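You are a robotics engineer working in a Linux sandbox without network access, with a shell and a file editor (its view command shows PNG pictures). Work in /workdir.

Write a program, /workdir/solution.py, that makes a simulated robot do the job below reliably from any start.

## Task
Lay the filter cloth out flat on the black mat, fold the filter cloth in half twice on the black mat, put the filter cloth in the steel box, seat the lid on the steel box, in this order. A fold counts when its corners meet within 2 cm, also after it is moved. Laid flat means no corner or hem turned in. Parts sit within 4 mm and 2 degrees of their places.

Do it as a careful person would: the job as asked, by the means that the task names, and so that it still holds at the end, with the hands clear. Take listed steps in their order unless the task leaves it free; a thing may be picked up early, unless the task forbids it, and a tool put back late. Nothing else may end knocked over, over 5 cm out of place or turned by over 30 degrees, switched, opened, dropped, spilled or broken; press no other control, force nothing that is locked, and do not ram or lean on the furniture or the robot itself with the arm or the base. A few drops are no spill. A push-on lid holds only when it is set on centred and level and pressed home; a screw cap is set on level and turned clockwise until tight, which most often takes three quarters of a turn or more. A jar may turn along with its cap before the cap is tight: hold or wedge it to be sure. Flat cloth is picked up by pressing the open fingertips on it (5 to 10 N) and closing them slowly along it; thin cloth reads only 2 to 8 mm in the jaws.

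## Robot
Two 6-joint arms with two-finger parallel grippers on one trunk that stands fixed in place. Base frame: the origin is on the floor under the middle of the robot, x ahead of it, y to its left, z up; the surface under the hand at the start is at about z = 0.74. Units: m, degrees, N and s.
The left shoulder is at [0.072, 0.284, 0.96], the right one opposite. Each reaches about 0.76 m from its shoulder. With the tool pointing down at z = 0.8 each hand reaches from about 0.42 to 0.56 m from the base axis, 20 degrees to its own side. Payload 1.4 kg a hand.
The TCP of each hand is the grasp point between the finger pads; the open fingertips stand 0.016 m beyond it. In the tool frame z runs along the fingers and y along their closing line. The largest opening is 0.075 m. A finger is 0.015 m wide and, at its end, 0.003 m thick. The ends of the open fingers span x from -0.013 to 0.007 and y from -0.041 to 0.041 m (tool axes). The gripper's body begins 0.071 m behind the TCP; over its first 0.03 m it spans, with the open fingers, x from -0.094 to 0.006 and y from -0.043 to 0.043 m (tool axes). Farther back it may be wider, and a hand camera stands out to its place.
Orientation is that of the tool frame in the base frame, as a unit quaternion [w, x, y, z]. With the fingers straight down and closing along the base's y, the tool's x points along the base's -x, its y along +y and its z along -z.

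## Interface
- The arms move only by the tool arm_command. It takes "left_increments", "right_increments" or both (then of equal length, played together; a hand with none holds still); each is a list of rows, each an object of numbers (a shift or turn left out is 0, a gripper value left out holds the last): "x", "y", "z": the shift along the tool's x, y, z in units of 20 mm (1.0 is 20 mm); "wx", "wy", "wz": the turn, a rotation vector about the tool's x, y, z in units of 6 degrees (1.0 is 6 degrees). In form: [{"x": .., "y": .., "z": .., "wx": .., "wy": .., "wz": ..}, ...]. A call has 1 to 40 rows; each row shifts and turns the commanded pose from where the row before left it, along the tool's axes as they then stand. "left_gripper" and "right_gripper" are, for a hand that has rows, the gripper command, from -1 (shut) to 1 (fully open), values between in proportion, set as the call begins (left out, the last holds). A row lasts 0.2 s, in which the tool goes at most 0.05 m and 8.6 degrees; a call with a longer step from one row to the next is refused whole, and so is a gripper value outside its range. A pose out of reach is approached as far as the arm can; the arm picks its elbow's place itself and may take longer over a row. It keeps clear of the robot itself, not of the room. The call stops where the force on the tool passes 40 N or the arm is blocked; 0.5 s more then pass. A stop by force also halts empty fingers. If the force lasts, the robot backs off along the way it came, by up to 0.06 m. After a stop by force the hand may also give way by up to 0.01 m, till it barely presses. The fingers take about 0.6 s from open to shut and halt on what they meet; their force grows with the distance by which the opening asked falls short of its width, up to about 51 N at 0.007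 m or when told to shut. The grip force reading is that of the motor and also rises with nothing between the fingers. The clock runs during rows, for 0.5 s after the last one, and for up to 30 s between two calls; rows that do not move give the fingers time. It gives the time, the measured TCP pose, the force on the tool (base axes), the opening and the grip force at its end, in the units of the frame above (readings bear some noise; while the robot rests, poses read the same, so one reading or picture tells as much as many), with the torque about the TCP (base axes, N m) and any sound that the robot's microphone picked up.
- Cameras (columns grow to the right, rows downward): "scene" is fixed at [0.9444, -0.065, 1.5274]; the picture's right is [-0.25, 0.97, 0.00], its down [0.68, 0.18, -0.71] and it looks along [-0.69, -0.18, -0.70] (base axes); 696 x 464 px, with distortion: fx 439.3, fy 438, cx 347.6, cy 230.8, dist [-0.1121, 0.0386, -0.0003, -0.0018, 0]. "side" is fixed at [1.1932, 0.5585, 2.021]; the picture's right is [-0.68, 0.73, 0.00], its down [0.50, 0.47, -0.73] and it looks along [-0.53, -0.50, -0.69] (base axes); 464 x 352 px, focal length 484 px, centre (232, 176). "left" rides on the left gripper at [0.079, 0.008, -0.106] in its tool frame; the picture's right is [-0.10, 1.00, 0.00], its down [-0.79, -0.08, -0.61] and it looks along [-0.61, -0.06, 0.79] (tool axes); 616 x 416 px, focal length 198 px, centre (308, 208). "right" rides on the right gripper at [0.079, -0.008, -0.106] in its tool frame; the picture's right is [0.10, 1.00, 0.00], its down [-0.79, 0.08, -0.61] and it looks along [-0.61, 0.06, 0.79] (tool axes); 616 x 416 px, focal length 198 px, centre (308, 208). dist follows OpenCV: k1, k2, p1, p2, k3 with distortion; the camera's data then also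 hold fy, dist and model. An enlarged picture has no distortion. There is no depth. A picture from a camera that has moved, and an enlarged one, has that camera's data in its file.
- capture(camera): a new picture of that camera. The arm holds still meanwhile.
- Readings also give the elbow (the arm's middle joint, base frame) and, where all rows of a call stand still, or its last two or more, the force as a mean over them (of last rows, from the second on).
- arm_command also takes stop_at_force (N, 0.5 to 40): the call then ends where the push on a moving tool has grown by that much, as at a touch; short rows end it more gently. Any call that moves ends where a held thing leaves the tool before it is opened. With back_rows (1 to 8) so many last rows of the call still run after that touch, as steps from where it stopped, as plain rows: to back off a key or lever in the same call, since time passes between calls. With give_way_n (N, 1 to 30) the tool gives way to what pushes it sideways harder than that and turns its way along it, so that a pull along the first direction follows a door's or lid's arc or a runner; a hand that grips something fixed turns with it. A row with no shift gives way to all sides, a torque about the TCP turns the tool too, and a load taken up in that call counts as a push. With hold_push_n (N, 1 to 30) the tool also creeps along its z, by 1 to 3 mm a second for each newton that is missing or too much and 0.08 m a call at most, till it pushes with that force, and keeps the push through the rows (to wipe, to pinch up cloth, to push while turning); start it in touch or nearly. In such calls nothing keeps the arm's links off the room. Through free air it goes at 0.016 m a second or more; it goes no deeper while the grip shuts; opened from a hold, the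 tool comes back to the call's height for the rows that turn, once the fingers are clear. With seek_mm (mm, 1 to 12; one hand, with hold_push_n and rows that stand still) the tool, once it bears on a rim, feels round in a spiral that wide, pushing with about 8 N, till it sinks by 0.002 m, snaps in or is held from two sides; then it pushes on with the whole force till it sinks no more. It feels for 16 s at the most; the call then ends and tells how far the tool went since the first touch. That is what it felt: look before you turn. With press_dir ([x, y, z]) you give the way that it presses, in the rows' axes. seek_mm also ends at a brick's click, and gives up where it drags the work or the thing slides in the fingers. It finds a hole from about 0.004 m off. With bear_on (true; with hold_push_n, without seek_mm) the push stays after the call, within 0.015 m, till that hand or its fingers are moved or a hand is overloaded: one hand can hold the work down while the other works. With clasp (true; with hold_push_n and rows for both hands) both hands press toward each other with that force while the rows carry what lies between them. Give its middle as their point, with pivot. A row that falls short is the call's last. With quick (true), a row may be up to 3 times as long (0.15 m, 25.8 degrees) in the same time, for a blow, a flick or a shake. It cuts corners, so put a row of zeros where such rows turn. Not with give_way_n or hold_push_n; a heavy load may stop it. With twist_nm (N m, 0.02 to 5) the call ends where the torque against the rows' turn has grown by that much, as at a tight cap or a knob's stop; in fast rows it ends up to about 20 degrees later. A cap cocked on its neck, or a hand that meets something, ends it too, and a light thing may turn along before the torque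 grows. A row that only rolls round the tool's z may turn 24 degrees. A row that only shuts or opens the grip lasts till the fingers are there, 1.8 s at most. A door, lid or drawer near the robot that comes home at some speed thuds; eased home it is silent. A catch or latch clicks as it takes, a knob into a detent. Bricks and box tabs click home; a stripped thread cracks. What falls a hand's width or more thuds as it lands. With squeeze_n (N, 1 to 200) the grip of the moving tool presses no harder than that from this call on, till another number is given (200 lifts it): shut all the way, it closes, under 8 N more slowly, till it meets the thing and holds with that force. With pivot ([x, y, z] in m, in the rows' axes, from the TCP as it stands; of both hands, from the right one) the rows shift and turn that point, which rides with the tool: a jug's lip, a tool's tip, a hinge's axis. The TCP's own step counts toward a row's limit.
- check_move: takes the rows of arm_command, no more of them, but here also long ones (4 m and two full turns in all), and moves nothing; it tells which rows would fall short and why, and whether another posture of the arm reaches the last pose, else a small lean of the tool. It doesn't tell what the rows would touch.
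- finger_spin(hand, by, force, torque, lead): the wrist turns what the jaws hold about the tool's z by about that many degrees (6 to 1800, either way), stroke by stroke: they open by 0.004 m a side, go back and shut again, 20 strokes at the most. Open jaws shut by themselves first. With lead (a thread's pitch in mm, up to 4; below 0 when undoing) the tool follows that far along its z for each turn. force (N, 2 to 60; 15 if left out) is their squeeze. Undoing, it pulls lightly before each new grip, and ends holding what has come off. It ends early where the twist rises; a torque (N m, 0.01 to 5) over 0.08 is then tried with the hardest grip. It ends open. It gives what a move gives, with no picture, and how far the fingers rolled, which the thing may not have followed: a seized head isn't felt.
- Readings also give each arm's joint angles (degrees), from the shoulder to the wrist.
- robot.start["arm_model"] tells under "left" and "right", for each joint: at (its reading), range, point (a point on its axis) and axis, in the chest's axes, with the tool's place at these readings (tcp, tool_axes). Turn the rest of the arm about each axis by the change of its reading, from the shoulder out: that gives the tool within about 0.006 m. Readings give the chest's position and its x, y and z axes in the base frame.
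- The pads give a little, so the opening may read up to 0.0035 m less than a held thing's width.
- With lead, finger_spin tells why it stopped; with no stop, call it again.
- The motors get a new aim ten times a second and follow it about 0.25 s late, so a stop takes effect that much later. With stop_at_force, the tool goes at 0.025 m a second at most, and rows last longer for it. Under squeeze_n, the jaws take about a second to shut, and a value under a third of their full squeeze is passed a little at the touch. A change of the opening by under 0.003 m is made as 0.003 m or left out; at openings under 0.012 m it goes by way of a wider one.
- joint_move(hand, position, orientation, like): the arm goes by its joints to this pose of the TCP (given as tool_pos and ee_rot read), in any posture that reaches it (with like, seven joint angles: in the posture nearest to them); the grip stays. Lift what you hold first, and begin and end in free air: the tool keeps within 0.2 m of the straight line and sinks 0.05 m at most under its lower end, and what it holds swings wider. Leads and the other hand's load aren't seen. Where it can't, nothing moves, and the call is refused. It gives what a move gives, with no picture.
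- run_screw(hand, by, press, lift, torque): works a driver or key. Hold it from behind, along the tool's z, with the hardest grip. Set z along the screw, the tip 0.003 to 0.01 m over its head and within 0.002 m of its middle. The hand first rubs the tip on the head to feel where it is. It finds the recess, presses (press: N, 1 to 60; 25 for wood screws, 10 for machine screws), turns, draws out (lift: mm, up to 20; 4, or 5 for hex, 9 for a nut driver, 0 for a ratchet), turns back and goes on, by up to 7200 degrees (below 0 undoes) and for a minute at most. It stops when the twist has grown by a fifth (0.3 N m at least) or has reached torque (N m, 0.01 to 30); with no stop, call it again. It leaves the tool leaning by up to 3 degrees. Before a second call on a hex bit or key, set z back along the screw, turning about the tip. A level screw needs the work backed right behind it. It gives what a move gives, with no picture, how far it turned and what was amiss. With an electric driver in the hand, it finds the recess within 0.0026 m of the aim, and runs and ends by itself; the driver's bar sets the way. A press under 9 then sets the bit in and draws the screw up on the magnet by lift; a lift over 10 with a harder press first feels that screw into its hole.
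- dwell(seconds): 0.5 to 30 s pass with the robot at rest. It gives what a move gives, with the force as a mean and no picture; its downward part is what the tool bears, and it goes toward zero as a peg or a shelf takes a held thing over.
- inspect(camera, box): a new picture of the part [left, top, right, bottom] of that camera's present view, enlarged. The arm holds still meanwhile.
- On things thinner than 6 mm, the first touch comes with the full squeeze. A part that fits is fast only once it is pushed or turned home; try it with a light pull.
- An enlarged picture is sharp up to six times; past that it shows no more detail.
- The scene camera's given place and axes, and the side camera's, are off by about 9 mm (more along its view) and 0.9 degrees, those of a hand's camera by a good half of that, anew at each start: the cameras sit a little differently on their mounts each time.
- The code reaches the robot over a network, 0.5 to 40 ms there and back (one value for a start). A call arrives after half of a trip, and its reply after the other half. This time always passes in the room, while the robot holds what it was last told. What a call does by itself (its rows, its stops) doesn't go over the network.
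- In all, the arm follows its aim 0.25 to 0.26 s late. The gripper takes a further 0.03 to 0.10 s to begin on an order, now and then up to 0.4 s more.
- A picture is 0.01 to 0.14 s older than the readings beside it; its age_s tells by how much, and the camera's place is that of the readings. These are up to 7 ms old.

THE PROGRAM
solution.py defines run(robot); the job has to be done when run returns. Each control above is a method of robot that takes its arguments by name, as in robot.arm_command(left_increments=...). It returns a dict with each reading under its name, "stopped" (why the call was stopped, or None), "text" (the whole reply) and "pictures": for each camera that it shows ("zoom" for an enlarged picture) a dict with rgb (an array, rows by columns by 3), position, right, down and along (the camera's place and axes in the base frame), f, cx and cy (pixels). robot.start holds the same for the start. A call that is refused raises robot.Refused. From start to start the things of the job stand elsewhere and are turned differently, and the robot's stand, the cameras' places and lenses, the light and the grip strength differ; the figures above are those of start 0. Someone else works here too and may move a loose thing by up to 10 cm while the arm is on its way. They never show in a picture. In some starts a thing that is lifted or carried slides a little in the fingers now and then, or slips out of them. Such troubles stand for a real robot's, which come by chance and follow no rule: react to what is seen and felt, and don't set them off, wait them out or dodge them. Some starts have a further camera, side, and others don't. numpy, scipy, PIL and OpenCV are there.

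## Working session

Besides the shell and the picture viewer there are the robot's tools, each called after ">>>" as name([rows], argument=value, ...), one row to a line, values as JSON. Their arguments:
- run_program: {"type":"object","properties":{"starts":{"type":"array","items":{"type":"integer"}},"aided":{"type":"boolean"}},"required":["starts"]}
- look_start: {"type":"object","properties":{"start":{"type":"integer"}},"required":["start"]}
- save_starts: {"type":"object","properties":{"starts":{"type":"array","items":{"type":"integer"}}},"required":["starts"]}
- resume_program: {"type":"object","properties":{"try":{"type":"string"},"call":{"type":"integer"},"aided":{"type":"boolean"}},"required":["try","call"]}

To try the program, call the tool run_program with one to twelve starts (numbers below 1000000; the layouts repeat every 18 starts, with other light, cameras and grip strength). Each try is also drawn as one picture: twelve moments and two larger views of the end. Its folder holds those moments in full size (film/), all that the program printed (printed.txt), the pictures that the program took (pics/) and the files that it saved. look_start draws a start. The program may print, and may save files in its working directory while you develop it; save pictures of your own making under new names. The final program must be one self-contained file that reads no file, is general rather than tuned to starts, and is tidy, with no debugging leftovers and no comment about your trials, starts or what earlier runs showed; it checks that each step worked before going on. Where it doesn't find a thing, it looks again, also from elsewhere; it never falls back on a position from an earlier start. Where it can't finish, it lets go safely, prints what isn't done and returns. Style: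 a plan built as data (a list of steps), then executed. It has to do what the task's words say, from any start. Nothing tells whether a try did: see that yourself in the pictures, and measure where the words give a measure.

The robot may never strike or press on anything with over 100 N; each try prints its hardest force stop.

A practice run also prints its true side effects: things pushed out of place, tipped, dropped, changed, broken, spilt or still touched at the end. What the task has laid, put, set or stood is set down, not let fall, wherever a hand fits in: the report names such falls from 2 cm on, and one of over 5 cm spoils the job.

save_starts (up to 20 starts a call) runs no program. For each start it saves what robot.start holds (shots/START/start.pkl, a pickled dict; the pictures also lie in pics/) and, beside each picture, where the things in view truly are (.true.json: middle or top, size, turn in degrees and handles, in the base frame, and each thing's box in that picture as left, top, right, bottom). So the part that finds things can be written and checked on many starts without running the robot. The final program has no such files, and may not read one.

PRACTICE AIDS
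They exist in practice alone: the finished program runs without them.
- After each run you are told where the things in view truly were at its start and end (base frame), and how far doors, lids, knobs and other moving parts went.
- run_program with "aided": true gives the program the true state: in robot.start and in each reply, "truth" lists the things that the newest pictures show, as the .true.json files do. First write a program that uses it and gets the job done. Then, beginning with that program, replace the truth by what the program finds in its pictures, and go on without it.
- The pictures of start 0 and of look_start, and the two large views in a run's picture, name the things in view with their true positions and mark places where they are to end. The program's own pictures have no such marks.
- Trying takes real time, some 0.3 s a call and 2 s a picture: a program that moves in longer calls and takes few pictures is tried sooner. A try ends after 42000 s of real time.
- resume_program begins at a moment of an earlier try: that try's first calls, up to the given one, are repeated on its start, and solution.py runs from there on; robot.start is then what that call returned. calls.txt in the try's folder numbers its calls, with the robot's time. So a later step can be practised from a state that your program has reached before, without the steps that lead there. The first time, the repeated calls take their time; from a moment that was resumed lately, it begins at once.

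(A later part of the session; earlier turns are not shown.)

```bash
cd /workdir; cat src/h_cloth_steps.py
```

```text
# ---------------------------------------------------------------- spreading

LAYING = ((0.3, 0.295, 85, -35), (0.2, 0.19, 70, -5), (0.11, 0.09, 45, 20), (0.05, 0.035, 20, 40), (0, 0.014, 0, 50))
STRAIGHTENING = ((0.008, 0.035, 20), (0.045, 0.075, 40), (0.09, 0.085, 40), (0.048, 0.072, 40), (0.016, 0.036, 40),
                 (0.007, 0.022, 40))
MOST_MENDS = 2
SHOVELLING = ((0.03, 0.04, -30), (0.03, 0.004, -30), (-0.03, 0.004, -30), (-0.04, 0.03, -30))


class Site:
    """Where the cloth is to lie: its middle, and the way that leads from its near hem to its far one."""

    def __init__(self, middle, ahead):
        self.middle, self.ahead, self.left = np.array(middle), direction(ahead), left_of(direction(ahead))

    def xy(self, ahead, left=0.0):
        return self.middle + ahead * self.ahead + left * self.left


def choose_site(rig):
    between = (rig.left.foot + rig.right.foot)[:2] / 2
    near, rightmost = (between[0] + 0.245, 0.012) if between[0] > -0.45 else (-0.205, 0.025)
    return Site((near + CLOTH_SIDE / 2, np.clip(between[1], rightmost, 0.03)), 0.0)


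class Hold:
    """A corner in the jaws, and how the hand must turn to lay the cloth ahead of it on the site."""

    def __init__(self, scoop, toward, site):
        self.scoop, self.hand, self.hem = scoop, scoop.hand, scoop.hem(toward)
        self.yaw = heading(toward) - self.hem + wrap(heading(-side_of(self.hand) * site.left) - heading(toward))
        self.flips = direction(heading(scoop.bisector) + self.yaw) @ site.ahead < 0

    def joints(self, tip, share, steep, bend, guess):
        """For the cloth turned so far to the site, falling away ahead so steeply and bent so at the fingertips."""
        over, bend = (np.pi - steep, -bend) if self.flips else (steep, bend)
        yaw = share * self.yaw
        return self.hand.reach(tip, self.scoop.carrying(self.hem, yaw, over, bend), guess,
                               np.r_[direction(self.hem + yaw), 0])

    def strain(self, site):
        """How far the wrist would fall short of keeping the hem untwisted."""
        lying = self.scoop.facing + self.yaw - self.flips * side_of(self.hand) * np.pi / 2
        hanging = lying + side_of(self.hand) * np.pi / 4
        rolls = [facing - self.hand.outward(site.xy(ahead, side_of(self.hand) * 0.14))
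                 for facing, ahead in ((hanging, 0.2), (lying, -0.15))]
        return sum((max(abs(roll) - rad(112), 0) / rad(60)) ** 2 for roll in rolls)


def best_pair(job, corners, limit):
    """The cheapest scoops of two corners, by the left hand and the right, that keep the arms apart."""
    def cost(hold):
        return hold.scoop.cost + min(hold.strain(job.site), 2.5) + 2 * (nearly_open and not hold.flips)

    nearly_open = job.cloth.area > 0.7 * CLOTH_SIDE ** 2
    choices = [[(cost(Hold(s, other.xy - corner.xy, job.site)), s) for s in scoop_options(hand, corner)]
               for hand, corner, other in zip(job.rig.hands, corners, corners[::-1])]
    pairs = sorted(((a + b, s, t) for a, s in choices[0] for b, t in choices[1]), key=lambda pair: pair[0])
    return next(((cost, [s, t]) for cost, s, t in pairs if cost < limit and gap_between(s.balls, t.balls) > 0.03),
                (np.inf, None))


def shunning(corner, shunned):
    return sum(cost for xy, cost in shunned if norm(corner.xy - xy) < 0.03)


def choose_hem(job):
    """Scoops for the two pointed places of the outline that most likely span a whole hem."""
    def corner_cost(corner):
        return min(corner.doubt, 12) / 4 + min(corner.blunt / 0.012, 1) + shunning(corner, job.shunned)

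    outline = job.cloth
    pairs = [(corner_cost(a) + corner_cost(b) + abs(norm(a.xy - b.xy) - CLOTH_SIDE + 0.01) / 0.04
              + min(outline.bulge(a.xy, b.xy) / 0.03, 2), a, b)
             for a, b in permutations(outline.corners, 2)
             if norm(a.xy - b.xy) > 0.18 and unit(a.xy - b.xy) @ job.site.left > -0.35]
    best = (np.inf, None)
    for cost, *corners in sorted(pairs, key=lambda pair: pair[0]):
        extra, scoops = best_pair(job, corners, 2 * (best[0] - cost)) if cost < best[0] else (0, None)
        if scoops:
            best = (cost + extra / 2, scoops)
    note('hem cost', float(best[0]))
    return best[1]


def choose_corner(rig, outline, shunned):
    """A scoop, by the left hand if it can, of the place of the outline that is most likely a corner."""
    options = [(min(corner.doubt, 30) / 3 + scoop.cost + 4 * (hand is rig.right) + 2 * shunning(corner, shunned), scoop)
               for corner in outline.corners for hand in rig.hands for scoop in scoop_options(hand, corner)[:1]]
    return [min(options, key=lambda option: option[0])[1]] if options else None


def trail_out(rig, site, hand):
    """Hang the cloth by one corner and trail it over the mat, which brings its other corners out."""
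    side = side_of(hand)
    start, end = site.xy(0.14, 0.02 - 0.17 * side), site.xy(-0.11, 0.03 + 0.16 * side)
    facing = hand.outward(site.middle)
    rise = [upright(hand, at((hand.tip[:2] + start) / 2, 0.28)), upright(hand, at(start, 0.46), facing)]
    fall = [upright(hand, at(start + share * (end - start), height), facing)
            for share, height in ((0.14, 0.39), (0.8, 0.09), (1, 0.012))]
    if rig.line({hand: rise}, speed=0.25) and rig.line({hand: fall}, speed=0.18):
        let_go(rig, [hand], 0.03)


def hang_and_lay(rig, site, scoops):
    """Lift the cloth by two places, draw it taut, and lay it out toward the robot; how the hands hold it."""
    left, right = rig.hands
    holds = [Hold(s, t.xy - s.xy, site) for s, t in (scoops, scoops[::-1])]
    middle, across = (left.tip + right.tip)[:2] / 2, (left.tip - right.tip)[:2]
    swing, span = wrap(heading(site.left) - heading(across)), norm(across)
    front = max(0.01 - CLOTH_SIDE / 2, 0.033 - MAT_HALF[0] - site.middle @ site.ahead)
    top = site.xy(front + 0.34)

    def lead(stops, **options):
        routes = {hand: [hand.q] for hand in rig.hands}
        for xy, width, height, share, steep, bend in stops:
            way = direction(heading(across) + share * swing)
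            for hold in holds:
                tip = at(xy + side_of(hold.hand) * width / 2 * way, height)
                routes[hold.hand].append(hold.joints(tip, share, steep(hold), bend(hold), routes[hold.hand][-1]))
        if not rig.line({hand: route[1:] for hand, route in routes.items()}, **options):
            raise Failed('a corner was lost on the way')

    def rising(share):
        return (lambda hold: np.pi / 2 * (2 - share if hold.flips else share),
                lambda hold: (1 - share) * np.pi / 2 * (-1 if hold.flips else 1) - share * rad(45))

    def fixed(steep, bend):
        return lambda hold: rad(steep), lambda hold: rad(bend)

    lead([(middle + share ** 2 * (top - middle), max(0.96 * span, share * 0.2), 0.02 + 0.32 * share ** 0.7, share,
           *rising(share ** 0.6)) for share in (0.1, 0.25, 0.5, 0.75, 1)], speed=0.22)
    for _ in range(8):
        span = norm(left.tip - right.tip)
        lead([(top, span + 0.03, 0.34, 1, *rising(1))], speed=0.05)
        if norm(left.tip - right.tip) < span + 0.018:
            break
    span = norm(left.tip - right.tip)
    note('taut', float(span), 'flips', [h.flips for h in holds], [round(np.degrees(h.yaw)) for h in holds])
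    aside = np.array([max(-0.13 - site.xy(front)[0], 0.02), 0.035]) * (span > CLOTH_SIDE + 0.035)
    lead([(site.xy(front + ahead) + aside * (1 - ahead / 0.3), span + 0.008, height, 1, *fixed(steep, bend))
          for ahead, height, steep, bend in LAYING], speed=0.16)
    stage('laid', scoops)
    return holds


def flaw(outline, site):
    """How far the outline is from the whole square lying on the mat; under 1, no hem is turned in."""
    if outline.area < 0.8 * CLOTH_SIDE ** 2:
        return np.inf
    quad = outline.quad(site.ahead)
    sides = [(a.xy, b.xy, 0.028 + 1.3 * max(a.blunt, b.blunt)) for a, b in zip(quad, quad[1:] + quad[:1])]
    note('quad', 'sides', np.array([norm(a - b) for a, b, _ in sides]), 'bulge', np.array([outline.bulge(*side) for side in sides]), 'blunt', np.array([c.blunt for c in quad]), 'angle', [round(np.degrees(c.angle)) for c in quad])
    return max([(1 - outline.area / CLOTH_SIDE ** 2) / 0.04]
               + [max(c.blunt / 0.042, (np.abs(c.xy) - MAT_HALF).max() / 0.02) for c in quad]
               + [max((CLOTH_SIDE - norm(a - b)) / 0.016, outline.bulge(a, b, skip) / 0.012) for a, b, skip in sides])


def missing_tip(job, corner):
    """How much of the corner's tip is missing, judged by how wide it ends in enlarged pictures."""
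    rig, spot, missing = job.rig, [at(corner.xy + 0.025 * corner.inward)], []
    for view in [rig.zoom(view, spot, 0.065) for view in job.views if view.camera in HANDS] + rig.fixed_views(spot, 0.065):
        points = cloth_outline([view]).points - corner.xy
        points = points[norm(points, axis=1) < 0.035]
        if len(points) > 30:
            depth, aside = points @ corner.inward, points @ left_of(corner.inward)
            missing.append(np.mean([np.ptp(aside[depth < depth.min() + cut]) / 2 - cut for cut in (0.002, 0.004, 0.006)]))
    stage_tip(job, corner, missing)
    return np.median(missing) if missing and corner.blunt < 0.016 else corner.blunt


def mends(job, corner):
    return sum(norm(corner.xy - xy) < 0.06 for xy in job.mended)


def turned_tips(job):
    """The corners of the open cloth whose tips stand up or are turned in, the near ones first."""
    if job.tips is None:
        quad = job.cloth.quad(job.site.ahead)
        missing = [missing_tip(job, corner) for corner in quad]
        short = [max(part, corner.blunt - 0.005) for corner, part in zip(quad, missing)]
        slack = 0.0007 * job.tries[flatten_tips]
        job.tips = [quad[k] for k in (0, 3, 1, 2)
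                    if missing[k] > 0.0072 + slack or k in (0, 3) and not mends(job, quad[k]) and short[k] > 0.0052 + slack]
    return job.tips


def lies_open(job):
    return flaw(job.cloth, job.site) < min(0.8 + 0.05 * job.tries[spread_cloth], 1.3)


def lies_flat(job):
    return lies_open(job) and not turned_tips(job)


def lay_by(job, scoops):
    """Take the cloth by these two places and lay it out; whether it could be taken."""
    rig, site = job.rig, job.site
    if not take(rig, scoops, 0.035):
        return False
    doubled = [hold for hold in hang_and_lay(rig, site, scoops) if hold.hand.width > DOUBLED]
    job.mended, job.shovelled = MOST_MENDS * [hold.hand.tip[:2] for hold in doubled if not hold.flips], False
    job.shunned = [(hand.tip[:2], 1.0) for hand in rig.hands]
    let_go(rig, rig.hands)
    return True


def spread_cloth(job):
    """One round of spreading: lay the cloth out by a hem or, where none shows, trail it out by a corner."""
    rig, site, outline = job.rig, job.site, job.cloth
    if not len(outline.points):
        raise Failed('the cloth is not in view')
    heap = outline.area < 0.035 and np.ptp(outline.points, axis=0).max() < 0.27 or outline.middle[1] > 0.2
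    stuck = job.lays >= 3 and outline.area < 0.9 * CLOTH_SIDE ** 2
    scoops = not heap and not stuck and choose_hem(job) or choose_corner(rig, outline, job.shunned)
    if not scoops or job.misses >= 3:
        hand, job.shunned, job.lays, job.misses = pinch_anywhere(rig, outline), [], 0, 0
        return hand and trail_out(rig, site, hand)
    if len(scoops) == 2 and lay_by(job, scoops):
        job.lays, job.misses = job.lays + 1, 0
    elif len(scoops) == 1 and take(rig, scoops, 0.035):
        trail_out(rig, site, scoops[0].hand)
        job.shunned, job.lays, job.misses = [], 0, 0
    else:
        job.shunned, job.misses = job.shunned + [(scoop.xy, 3.0) for scoop in scoops], job.misses + 1


def straighten_tip(job, corner):
    """Scoop up a tip that is turned up and in, let the cloth's weight bend it back, and lay it down again."""
    rig = job.rig
    options = [scoop for hand in rig.hands for scoop in scoop_options(hand, corner, kind=TipScoop)]
    scoop = min(options, key=lambda scoop: scoop.cost, default=None)
    job.mended.append(corner.xy)
    if not scoop or not take(rig, [scoop], 0.025):
        raise Failed('the tip cannot be taken')
    doubled = scoop.hand.width > DOUBLED
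    rig.line({scoop.hand: scoop.lifting(STRAIGHTENING)}, speed=0.12)
    stage('mended', [scoop])
    let_go(rig, [scoop.hand])
    if doubled and not job.shovelled:
        job.shovelled = True
        stage_snap('before shovel', scoop.hand)
        rig.line({scoop.hand: scoop.lifting(SHOVELLING)}, speed=0.07, openings={scoop.hand: 0.0})


def turn_over(job):
    """Lay the open cloth out anew by its far corners."""
    scoops = best_pair(job, job.cloth.quad(job.site.ahead)[1:3], np.inf)[1] or choose_hem(job)
    if not scoops or not lay_by(job, scoops):
        raise Failed('the cloth cannot be turned over')


def flatten_tips(job):
    """Straighten a near tip; one that is far or tucked under is got at by turning the cloth over."""
    for corner in turned_tips(job):
        near = (corner.xy - job.cloth.middle) @ job.site.ahead < 0
        if near and mends(job, corner) < MOST_MENDS:
            return straighten_tip(job, corner)
    return turn_over(job)


# ---------------------------------------------------------------- folding

End = namedtuple('End', 'xy inward')
HANG_HEIGHT = 0.178
SAGGING = np.array([1, 1.06])
TRAILING = ((0.255, 0.164, -5, 45), (0.23, 0.148, -5, 42), (0.175, 0.135, -5, 40), (0.12, 0.113, -5, 40),
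            (0.072, 0.08, -5, 45), (0.025, 0.03, 0, 48), (0, 0.012, 0, 50))


def line_ends(job, along):
    """The two ends of the printed line that halves the cloth and runs about that way, the one behind first."""
    along, middle = job.cloth.squared(along), cv2.minAreaRect(np.float32(job.cloth.points))[0]
    half = np.ptp(job.cloth.points @ along) / 2
    places = [printed_line(job.views, middle - half * way, way, (0.02, 0.06), LAYER, 0.025) for way in (along, -along)]
    if any(xy is None for xy in places):
        raise Failed('the line to fold on does not show')
    along = unit(places[1] - places[0])
    return [End(job.cloth.crossing(xy, along), way) for xy, way in zip(places, (along, -along))]


def line_pinch(hand, end, ahead, tilt):
    """A pinch of this end of the line, the fingers pointing ahead by this tilt at least; or None."""
    options = scoop_options(hand, end, 1, (tilt,), (0,), LinePinch)
    return next((pinch for pinch in options if direction(pinch.facing) @ ahead > 0), None)


def lead_line(rig, grips, way, stops, speed):
    """Lead the pinches through stops that give each its place, its height and how far it points against the way."""
    routes = {grip.hand: [grip.hand.q] for grip in grips}
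    for stop in stops:
        for grip, (xy, height, trailing) in zip(grips, stop):
            axes = tipped(way, rad(trailing)) @ about_z(wrap(heading(way) - heading(grip.inward), np.pi)) @ grip.axes
            routes[grip.hand].append(grip.hand.reach(at(xy, height), axes, routes[grip.hand][-1], np.r_[left_of(way), 0]))
    went = rig.line({hand: route[1:] for hand, route in routes.items()}, speed)
    if not went and len(stops) > 1 or min(hand.width for hand in routes) < HOLDING:
        raise Failed('the cloth was lost on the way')


def folding_place(job):
    """Where the middle of the cloth is to lie once folded: ahead between the arms, and clear of the box."""
    site, between = job.site, (job.rig.left.foot + job.rig.right.foot)[:2] / 2
    clear = np.clip(0.333 - (between - job.box.middle) @ site.left, 0, 0.05)
    return site.xy(-0.003, (between - site.middle) @ site.left + clear)


def line_grips(job):
    """The side that the cloth is best laid down toward, and the near and the far pinch for that."""
    rig, ahead, place = job.rig, job.site.ahead, folding_place(job)
    near_end, far_end = line_ends(job, ahead)
    plans = []
    for hand in rig.hands:
        grips = [line_pinch(rig.other(hand), near_end, ahead, 6), line_pinch(hand, far_end, ahead, 36)]
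        cost = norm(far_end.xy - hand.foot[:2]) + 2 * norm(place - hand.foot[:2]) - 10 * limp_side(job, side_of(hand))
        plans += [(cost, side_of(hand), grips)] if all(grips) else []
    if not plans:
        raise Failed('the line is out of reach')
    return min(plans, key=lambda plan: plan[0])[1:]


def limp_side(job, side):
    """Whether the near corner on this side lies on the limp diagonal, whose tips are the easier to get under."""
    return side * sum(twill(view, job.cloth, job.site.ahead) for view in job.views if view.camera not in HANDS) <= 0


def lies_ready(job):
    """Whether the cloth lies flat, and so that the first fold can bring a limp corner lowest."""
    if not lies_flat(job):
        return False
    with suppress(Failed):
        return job.tries[turn_over] >= 2 or limp_side(job, line_grips(job)[0])
    return True


def draw_even(rig, hand, place):
    """Draw the top layer toward the fold here, as it comes to lie too far out where the fingers stood upright."""
    for stroke in scoop_options(hand, place, 2, (0,), (0,), Stroke)[:1]:
        rig.travel({hand: stroke.pose(0.04)})
        stage_stroke(stroke)
        touch_down(rig, [stroke])
        stroke.draw(rig, 0.007)


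def fold_once(job):
    """Lift the cloth by its middle line, so that both halves hang from it, and lay them down on one side."""
    rig, ahead, (side, (near, far)) = job.rig, job.site.ahead, line_grips(job)
    grips, way, job.hem_side, job.setbacks = [near, far], side * job.site.left, -side, 0
    note('  limp', limp_side(job, 1), stage_limpness(job) > 0, 'hem', job.hem_side, 'plans', 1)
    if not take(rig, [far], 0.015):
        raise Failed('the line cannot be taken')
    lead_line(rig, [far], way, [[(far.pinch, 0.02, 40)]], 0.1)
    if not take(rig, [near], 0.015):
        raise Failed('the line cannot be taken')
    start = np.array([near.pinch, far.pinch])
    end = folding_place(job) + CLOTH_SIDE / 4 * way
    halves = np.outer([-0.5, 0.5], ahead)
    top = end - TRAILING[0][0] * way + norm(start[1] - start[0]) * halves
    lead_line(rig, grips, way, [zip(start + share * (top - start), rise * HANG_HEIGHT * SAGGING, (-12, 42))
                                for share, rise in ((0.05, 0.4), (0.25, 0.8), (0.5, 1), (0.9, 1))], 0.16)
    lead_line(rig, grips, way, [zip(top + 0.02 * halves, TRAILING[0][1] * SAGGING, TRAILING[0][2:])], 0.05)
    span = (far.hand.tip - near.hand.tip)[:2] @ ahead + 0.004
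    note('  span', np.array([norm(start[1] - start[0]), span]))
    stage('hanging', grips, 0.17)
    lead_line(rig, grips, way, [zip(end - back * way + span * halves, height * SAGGING, trailing)
                                for back, height, *trailing in TRAILING[1:]], 0.12)
    stage('laid', grips, 0.17)
    spot = near.hand.tip[:2] + 0.02 * ahead - 0.045 * way
    let_go(rig, rig.hands)
    draw_even(rig, near.hand, End(spot, way))


FOLD_INSETS = {True: np.array([0.0145, 0.02]), False: np.array([0.0195, 0.0175])}
FOLD_ARC = ((0.045, 0.075), (0.12, 0.21), (0.3, 0.35), (0.5, 0.39), (0.68, 0.33), (0.83, 0.2), (0.95, 0.06), (1, 0))


def fold_route(scoop, other, end, arc=FOLD_ARC):
    """Joint angles that carry a scooped corner over to this place, and how badly the arm manages that."""
    hand, hem = scoop.hand, scoop.hem(other.xy - scoop.xy)
    along = direction(hem)
    start = scoop.pinch - 0.004 * scoop.inward
    route, strain = [scoop.q], 0.0
    for share, rise in arc:
        tip = at(start + share * (end - start), 0.015 + rise * norm(end - start))
        over = np.pi - 2 * np.arctan2(rise, share)
        relief = turn([0, scoop.tilt * (0.35 * np.sin(over) + 0.3 * over / np.pi), 0])
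        axes = scoop.carrying(hem, 0, over, np.pi / 2 - over * 135 / 180) @ relief
        route.append(hand.reach(tip, axes, route[-1], np.r_[along, 0]))
        place, actual = hand.pose(route[-1])
        strain = max(strain, norm(place - tip) / 0.002 + norm((axes.T - actual.T) @ np.r_[along, 0]) / 0.3)
    return route[1:], strain + norm(turn_vector(axes.T @ actual)) / rad(30)


def plan_fold(rig, corners, goals):
    """The cost and the scoops, by the left hand and the right, that best carry the corners onto the goals."""
    choices = []
    for hand, corner, other, goal in zip(rig.hands, corners, corners[::-1], goals):
        choices.append([])
        for scoop in scoop_options(hand, corner, 2, (0, 24), (0,)):
            route, strain = fold_route(scoop, other, goal, FOLD_ARC[1::2])
            stops = np.array([scoop.pose(HOVER), scoop.q] + route)
            between = interp1d(range(len(stops)), stops, axis=0)(np.linspace(0, len(stops) - 1, 2 * len(stops) - 1))
            choices[-1].append((scoop.cost + strain, scoop, [hand.balls(q) for q in between]))
    plans = [(a + b + max(0.03 - min(map(gap_between, left_balls, right_balls)), 0) / 0.005, [s, t])
             for a, s, left_balls in choices[0] for b, t, right_balls in choices[1]]
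    return min(plans, key=lambda plan: plan[0], default=(np.inf, None))


def fold_again(job):
    """Scoop up the two far corners and carry them over onto the near ones."""
    rig = job.rig
    near_left, far_left, far_right, near_right = job.cloth.quad(job.site.ahead)
    ahead = job.cloth.squared(job.site.ahead)
    goals = [corner.xy + FOLD_INSETS[side == job.hem_side] @ [ahead, -side * left_of(ahead)]
             for corner, side in ((near_left, 1), (near_right, -1))]
    cost, scoops = plan_fold(rig, (far_left, far_right), goals)
    note('fold plan', float(cost), *goals)
    if not scoops:
        raise Failed('the corners are out of reach')
    loose = scoops[job.hem_side < 0]
    loose.thinnest = DOUBLED
    if not take(rig, scoops, 0.02):
        raise Failed('the corners cannot be taken')
    routes = {s.hand: fold_route(s, t, goal)[0] for s, t, goal in zip(scoops, scoops[::-1], goals)}
    lifted = rig.line({hand: route[:2] for hand, route in routes.items()}, speed=0.12)
    if not lifted or left_behind(rig, loose, 0.13):
        lay_back(rig, scoops)
        raise Spoilt('a layer was left behind')
    if not rig.line({hand: route[2:] for hand, route in routes.items()}, speed=0.12):
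        raise Spoilt('a corner was lost on the way')
    rig.settle(rig.hands)
    stage_fold('end', scoops)
    let_go(rig, rig.hands)


def has_shape(outline, short, long):
    """Whether the outline fills a rectangle with these sides; a flap that is off makes it wider or leaves it gaps."""
    if not len(outline.points):
        return False
    sides = sorted(cv2.minAreaRect(np.float32(outline.points))[1])
    note('shape', np.array(sides), 'fill', outline.area / (short * long))
    return sides[0] < short + 0.012 and sides[1] < 1.04 * long + 0.009 and outline.area > 0.84 * short * long


def folded_once(job):
    return job.setbacks < 3 and has_shape(job.cloth, CLOTH_SIDE / 2, CLOTH_SIDE)


def folded_twice(job):
    return job.setbacks < 3 and has_shape(job.cloth, CLOTH_SIDE / 2, CLOTH_SIDE / 2)
```

```bash
cd /workdir; cat src/y_job.py src/z_run.py; cat dev/build.py; cat dev/harness.py 2>/dev/null | head -150; ls dev | head -300 | tr '\n' ' '
```

```text
# ---------------------------------------------------------------- the job

TIME_LIMIT = 1800
HEAP_FOCUS, MAT_FOCUS, STEEL_FOCUS = np.array([-0.06, 0.2]), np.array([-0.02, 0.04]), np.array([0.05, -0.3])
VANTAGES = np.array([[0.0, -0.12], [0.05, -0.3], [0.2, -0.2], [-0.1, -0.35]])


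class Job:
    """The robot, and the things as they were last seen."""

    def __init__(self, rig):
        self.rig, self.site, self.tries = rig, choose_site(rig), Counter()
        self.cloth = self.tips = self.box = self.lid = self.carried = None
        self.views, self.shunned, self.mended = [], [], []
        self.lays = self.misses = self.setbacks = self.hem_side = 0
        self.shovelled = False

    def track(self, views):
        """Follow the lid and the box in these views, search for them where they have moved, and keep clear of them."""
        lid, box = self.lid, self.box
        self.lid = lid = lid and lid.half and fit_lid(views, lid) or find_lid(views, box) or lid
        if lid and lid.height < BOX_RIM:
            self.box = box = box and fit_box(hide(views, lid), box) or find_box(views, lid) or box
        if lid and box:
            self.rig.obstacles.update(box=Square(box.middle, box.yaw, BOX_HALF + 0.0015, BOX_RIM),
                                      lid=Square(lid.middle, lid.yaw, LID_HALF, lid.height),
                                      knob=Square(lid.middle, 0.0, KNOB_RADIUS, lid.height + KNOB_TOP))
            stage_things(self)

    def look(self, focus):
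        """Stand back, and see the things with all cameras, closely round the focus."""
        rig = self.rig
        rig.travel({hand: watch_pose(hand, focus) for hand in rig.hands})
        hands = [view for view in map(rig.look, HANDS) if view.registered]
        steel = rig.fixed_views([at(STEEL_FOCUS)], 0.28)
        self.views = hands + (steel if focus is STEEL_FOCUS else rig.fixed_views([at(focus)], 0.25))
        self.cloth, self.tips = cloth_outline(self.views), None
        stage(f'area {self.cloth.area:.4f}')
        self.track(steel + hands)


def steel_found(job):
    return job.box is not None and job.lid is not None


def find_steel(job):
    """Look closely for the box and the lid, each time from elsewhere."""
    rig, place = job.rig, VANTAGES[job.tries[find_steel] % len(VANTAGES)]
    rig.travel({hand: watch_pose(hand, place) for hand in rig.hands})
    job.track(rig.close_views(rig.hands, [at(STEEL_FOCUS)], 0.28))


Step = namedtuple('Step', 'name act check focus tries needs_last')
PLAN = (
    Step('find the box and the lid', find_steel, steel_found, HEAP_FOCUS, 5, False),
    Step('make room for the cloth', park_lid, lid_aside, HEAP_FOCUS, 6, False),
    Step('spread the cloth out', spread_cloth, lies_open, MAT_FOCUS, 40, False),
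    Step('lay its corners flat', flatten_tips, lies_flat, MAT_FOCUS, 24, True),
    Step('turn the cloth the right way', turn_over, lies_ready, MAT_FOCUS, 2, True),
    Step('fold the cloth in half', fold_once, folded_once, MAT_FOCUS, 10, True),
    Step('fold the cloth in half again', fold_again, folded_twice, MAT_FOCUS, 12, True),
    Step('put the cloth in the box', box_cloth, boxed, STEEL_FOCUS, 10, True),
    Step('seat the lid on the box', seat_lid, seated, STEEL_FOCUS, 8, False),
)


def free_hands(job):
    """Set down whatever the hands still hold."""
    rig, carried, job.carried = job.rig, job.carried, None
    for _ in range(3):
        if carried and carried.hand.opening == 0 and carried.held():
            with suppress(Failed):
                carried.set_down(rig, parking_place(job))
    if carried and carried.hand.opening == 0:
        leave_knob(rig)
    put_down(rig)


def execute(job, plan):
    """Try each step until its check holds, going back where earlier work has come undone; the steps left."""
    done = 0
    while done < len(plan):
        step = plan[done]
        if step.check(job):
            done += 1
        elif step.needs_last and not plan[done - 1].check(job):
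            done -= 1
        elif job.tries[step.act] >= step.tries or job.rig.time > TIME_LIMIT:
            break
        else:
            job.tries[step.act] += 1
            note('####', step.name, job.tries[step.act])
            focus = step.focus
            try:
                step.act(job)
            except (Failed, job.rig.robot.Refused) as trouble:
                print(f'{step.name}: {trouble}')
                job.setbacks += 3 if isinstance(trouble, Spoilt) else 1
                focus = MAT_FOCUS if step.needs_last else focus
            free_hands(job)
            job.look(focus)
    return plan[done:]


def run(robot):
    left = PLAN
    try:
        rig = Rig(robot, start_survey(robot))
        learn_arms(rig)
        left = execute(Job(rig), PLAN)
    except (Failed, robot.Refused) as trouble:
        print(trouble)
    print('Not done: ' + '; '.join(step.name for step in left) if left else 'Done.')
# build.py exp.py [run_dir call]...  -> dev solution ; build.py final -> final solution
import sys,glob,pickle,base64,zlib
src=''.join(open(f).read() for f in sorted(glob.glob('/workdir/src/[a-y]_*.py')))
if sys.argv[1]=='final':
    out=''.join(l for l in (src+open('/workdir/src/z_run.py').read()).splitlines(True) if not l.lstrip().startswith(('note(','stage(','stage_')))
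else:
    res=None
    if len(sys.argv)>2:
        R=[]
        for run,n in zip(sys.argv[2::2],map(int,sys.argv[3::2])):
            D=pickle.load(open(f'/workdir/runs/{run}/log.pkl','rb'))
            st={k:v for k,v in D['start'].items() if k not in('pictures','text')}; T={t['name']:t for t in st.get('truth') or []}
            for e in D['log']:
                if e['n']<=n: st.update({k:v for k,v in e['reply'].items() if k not in('pictures','text')}); T.update({t['name']:t for t in e['reply'].get('truth') or []})
            st['truth']=list(T.values())
            if 'mat' not in st: st['mat']=next((t for t in D['start'].get('truth',[]) if t['name']=='black mat'),None)
            R.append((n,D['states'][n],st))
        res=base64.b64encode(zlib.compress(pickle.dumps(R))).decode()
    out=src+open('/workdir/dev/harness.py').read()+f'RESUME={res!r}\n'+open('/workdir/dev/xl.py').read()+open('/workdir/dev/xc.py').read()+open('/workdir/dev/xs.py').read()+open(sys.argv[1]).read()
compile(out,'s','exec');open('/workdir/solution.py','w').write(out)


# ================= dev harness
import pickle, time, base64, zlib, builtins
np.set_printoptions(precision=3, suppress=True, linewidth=200)
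def pack(sv):
    d = dict(sv.__dict__); d['fixed'] = {k: {**v, 'rgb': v['rgb'].shape} for k, v in d['fixed'].items()}
    return pickle.dumps(d)
def unpack(b):
    sv = Survey.__new__(Survey); sv.__dict__.update(pickle.loads(b))
    sv.fixed = {k: {**v, 'rgb': np.zeros(v['rgb'], np.uint8)} for k, v in sv.fixed.items()}
    return sv
class Spy:
    def __init__(s, robot, n=0):
        s.robot, s.start, s.Refused, s.n, s.log, s.rig, s.extra, s.truth, s.t = robot, robot.start, robot.Refused, n, [], None, None, robot.start.get('truth'), 0
        s.states = {}
    def __getattr__(s, name):
        f = getattr(s.robot, name)
        def g(**k):
            if s.rig is not None:
                s.states[s.n] = dict(survey=pack(s.rig.survey), hands=[dict(aim=s.aims[i], goal=h.goal, load=s.loads[i], opening=h.opening) for i, h in enumerate(s.rig.hands)])
            r = f(**k); s.n += 1; s.t = r.get('time_s', s.t)
            if s.rig is not None: s.aims = [h.aim.copy() for h in s.rig.hands]; s.loads = [h.load.copy() for h in s.rig.hands]
            if r.get('truth'): s.truth = r['truth']
            s.log.append(dict(n=s.n, name=name, args=k, reply=dict(r), x=None if s.rig is None else s.rig.survey.x.copy(), aims=getattr(s, 'aims', None)))
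            if name == 'arm_command':
                odd = [l for l in r['text'].split('\n') if not l.startswith(('left_', 'right_', 'chest', 'time_s', 'truth', 'stops so far')) and 'joints allow' not in l]
                if odd: note('!!', ' '.join(odd)[:130])
            return r
        return g
    def attach(s, rig):
        s.rig = rig; s.aims = [h.aim.copy() for h in rig.hands]; s.loads = [h.load.copy() for h in rig.hands]
    def thing(s, name):
        return next((t for t in s.truth if t['name'] == name), None)
    def save(s):
        if s.rig is not None:
            s.states[s.n] = dict(survey=pack(s.rig.survey), hands=[dict(aim=h.aim, goal=h.goal, load=h.load, opening=h.opening) for h in s.rig.hands])
        for e in s.log:
            for p in e['reply'].get('pictures', {}).values():
                if not isinstance(p['rgb'], bytes): p['rgb'] = cv2.imencode('.jpg', p['rgb'][:, :, ::-1], [cv2.IMWRITE_JPEG_QUALITY, 91, cv2.IMWRITE_JPEG_SAMPLING_FACTOR, cv2.IMWRITE_JPEG_SAMPLING_FACTOR_444])[1].tobytes()
        class P(pickle.Pickler):
            def reducer_override(p, o):
                t = o if isinstance(o, type) else type(o)
                return (str, (repr(o),)) if '<locals>' in t.__qualname__ else NotImplemented
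        with open('log.pkl', 'wb') as f: P(f).dump(dict(log=s.log, states=s.states, start=s.start, extra=dict(mat=s.mat, more=s.extra)))
def dev_rig(robot):
    if RESUME is None:
        spy = Spy(robot); survey = start_survey(spy); rig = Rig(spy, survey); spy.attach(rig)
        spy.mat = spy.thing('black mat') if spy.truth else None
        return spy, rig, False
    R = pickle.loads(zlib.decompress(base64.b64decode(RESUME)))
    def off(r): return abs(r[2]['time_s'] - robot.start.get('time_s', r[2]['time_s'])) + norm(np.subtract(r[2]['right_tool_pos'], robot.start.get('right_tool_pos', r[2]['right_tool_pos'])))
    n, st, start = min(R, key=off)
    spy = Spy(robot, n); survey = unpack(st['survey'])
    spy.start = {**start, **{k: v for k, v in robot.start.items()}, 'truth': start['truth']}; spy.mat = start.get('mat'); spy.truth = start['truth']
    rig = Rig(spy, survey)
    for h, d in zip(rig.hands, st['hands']): h.__dict__.update(d)
    spy.attach(rig)
    return spy, rig, True
def to_mat(spy, p):
    m = spy.mat; p = np.array(p, float)
    return (p - [m['top'][0], m['top'][1], 0]) @ about_z(rad(m['yaw'] + 90))
SPY = []
def note(*a):
    with open('notes.txt', 'a') as f: builtins.print(f'[{SPY[0].n} {SPY[0].t:.0f}s]' if SPY else '', *[(x * 1e3).round().astype(int).tolist() if isinstance(x, np.ndarray) else f'{x:.3f}' if isinstance(x, float) else x for x in a], file=f)
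def say(spy, *a): note(*a)
def stage(tag, scoops=None, margin=None):
    spy = SPY[0]; rig = spy.rig; n0 = spy.n
    if scoops:
        if margin: rig.fixed_views([s.hand.tip for s in scoops], margin)
        elif spy.truth: [spy.inspect(camera=s.hand.name,box=[238,140,378,234]) for s in scoops]
    T = next((t for e in spy.log[::-1][:(spy.n - n0 if scoops else 7)] for t in e['reply'].get('truth') or [] if t['name'] == 'filter cloth'), None)
    if T is None: return note('==', tag, *[f'w{s.hand.width * 1e4:.0f}' for s in scoops or []])
    C = to_mat(spy, T['own_corners'])
    if not scoops: return note('==', tag, 'open', T['lies_open'], 'top', T['top_z'], C - [0, 0, MAT_Z], 'D', np.sort([norm(C[i] - C[j]) for i in range(4) for j in range(i)]))
    if margin:
        a, b = [s.hand.tip for s in scoops]; u = unit(np.r_[(a - b)[:2], 0]); F = np.array([np.cross(u, UP), u, UP]).T; m = (a + b) / 2
        L = (C - [m[0], m[1], MAT_Z]) @ F
        return note('  ', tag, 'tips z', np.array([a[2], b[2]]) - MAT_Z, 'span', norm(a - b), 'w', [round(s.hand.width * 1e4) for s in scoops], 'corners(fwd,left,z)', L[np.lexsort((L[:, 0], L[:, 1] < 0))], 'D', np.sort([norm(C[i] - C[j]) for i in range(4) for j in range(i)]))
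    out = []
    for s in scoops:
        t, A = s.hand.pose(); k = np.argsort(norm(C - t, axis=1))[:s.layers]
        out += [f'{s.hand.name[0]} w{s.hand.width * 1e4:.0f} z{(t[2] - MAT_Z) * 1e3:.0f} pinch {(s.pinch - s.xy) @ s.inward * 1e3:.0f} tool', (C[k] - t) @ A]
    note('  ', tag, *out)
def run(robot):
    spy, rig, resumed = dev_rig(robot); SPY[:] = [spy]
    try: experiment(spy, rig, resumed)
    except Exception:
        import traceback; note(traceback.format_exc())
    spy.save()
an1.py an10.py an100.py an101.py an102.py an103.py an104.py an105.py an106.py an107.py an108.py an11.py an12.py an13.py an14.py an15.py an16.py an17.py an18.py an19.py an2.py an20.py an21.py an22.py an23.py an24.py an25.py an26.py an27.py an28.py an29.py an3.py an30.py an31.py an32.py an33.py an34.py an35.py an36.py an37.py an38.py an4.py an40.py an41.py an42.py an43.py an44.py an45.py an46.py an47.py an48.py an49.py an5.py an50.py an51.py an52.py an53.py an54.py an55.py an56.py an57.py an58.py an59.py an6.py an60.py an61.py an62.py an63.py an64.py an65.py an66.py an67.py an68.py an69.py an7.py an70.py an71.py an72.py an73.py an74.py an75.py an76.py an77.py an78.py an79.py an8.py an80.py an81.py an82.py an83.py an84.py an85.py an86.py an87.py an88.py an89.py an9.py an90.py an91.py an92.py an93.py an94.py an95.py an96.py an97.py an98.py an99.py base0.py build.py caldata.pkl calls.py calres.pkl cond.py dry.py dry15.py dry16.py dry18.py dry19.py dry20.py dry21.py dry22.py e1.py ed.py f1feas.py f2l.py f2views.pkl fake.py fc folds.pkl harness.py k1.py k2.py k3.py k4.py k5.py k6.py k7.py k8.py k9.py kin.py last.sh lay.py limits.pkl load.py m_scene0.png m_scene1.png m_scene2.png mean_left.png mean_right.png mont.py multi.pkl open_a.pkl open_b.pkl open_c.pkl order.py p1.py p2.py p3.py pl.py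 pl2.py pn.py q1.py q2.py q3.py q4.py q5.py q6.py sh.py sh2.py sol_030.py solution_x17.py src_026 src_029 src_030 src_032 src_033 src_034 src_035 src_036 src_037 src_038 src_039 src_040 src_041 src_corner_folds src_hang_f2 t.png t1.png t2.png tile.py tips.pkl tk.py tk2.py tr.py vis0.py x1.py x10.py x11.py x12.py x13.py x14.py x15.py x16.py x17.py x18.py x19.py x2.py x20.py x21.py x22.py x23.py x24.py x25.py x26.py x27.py x28.py x3.py x4.py x5.py x6.py x7.py x8.py x9.py xc.py xh.py xk.py xl.py xp.py xs.py xt.py 
```

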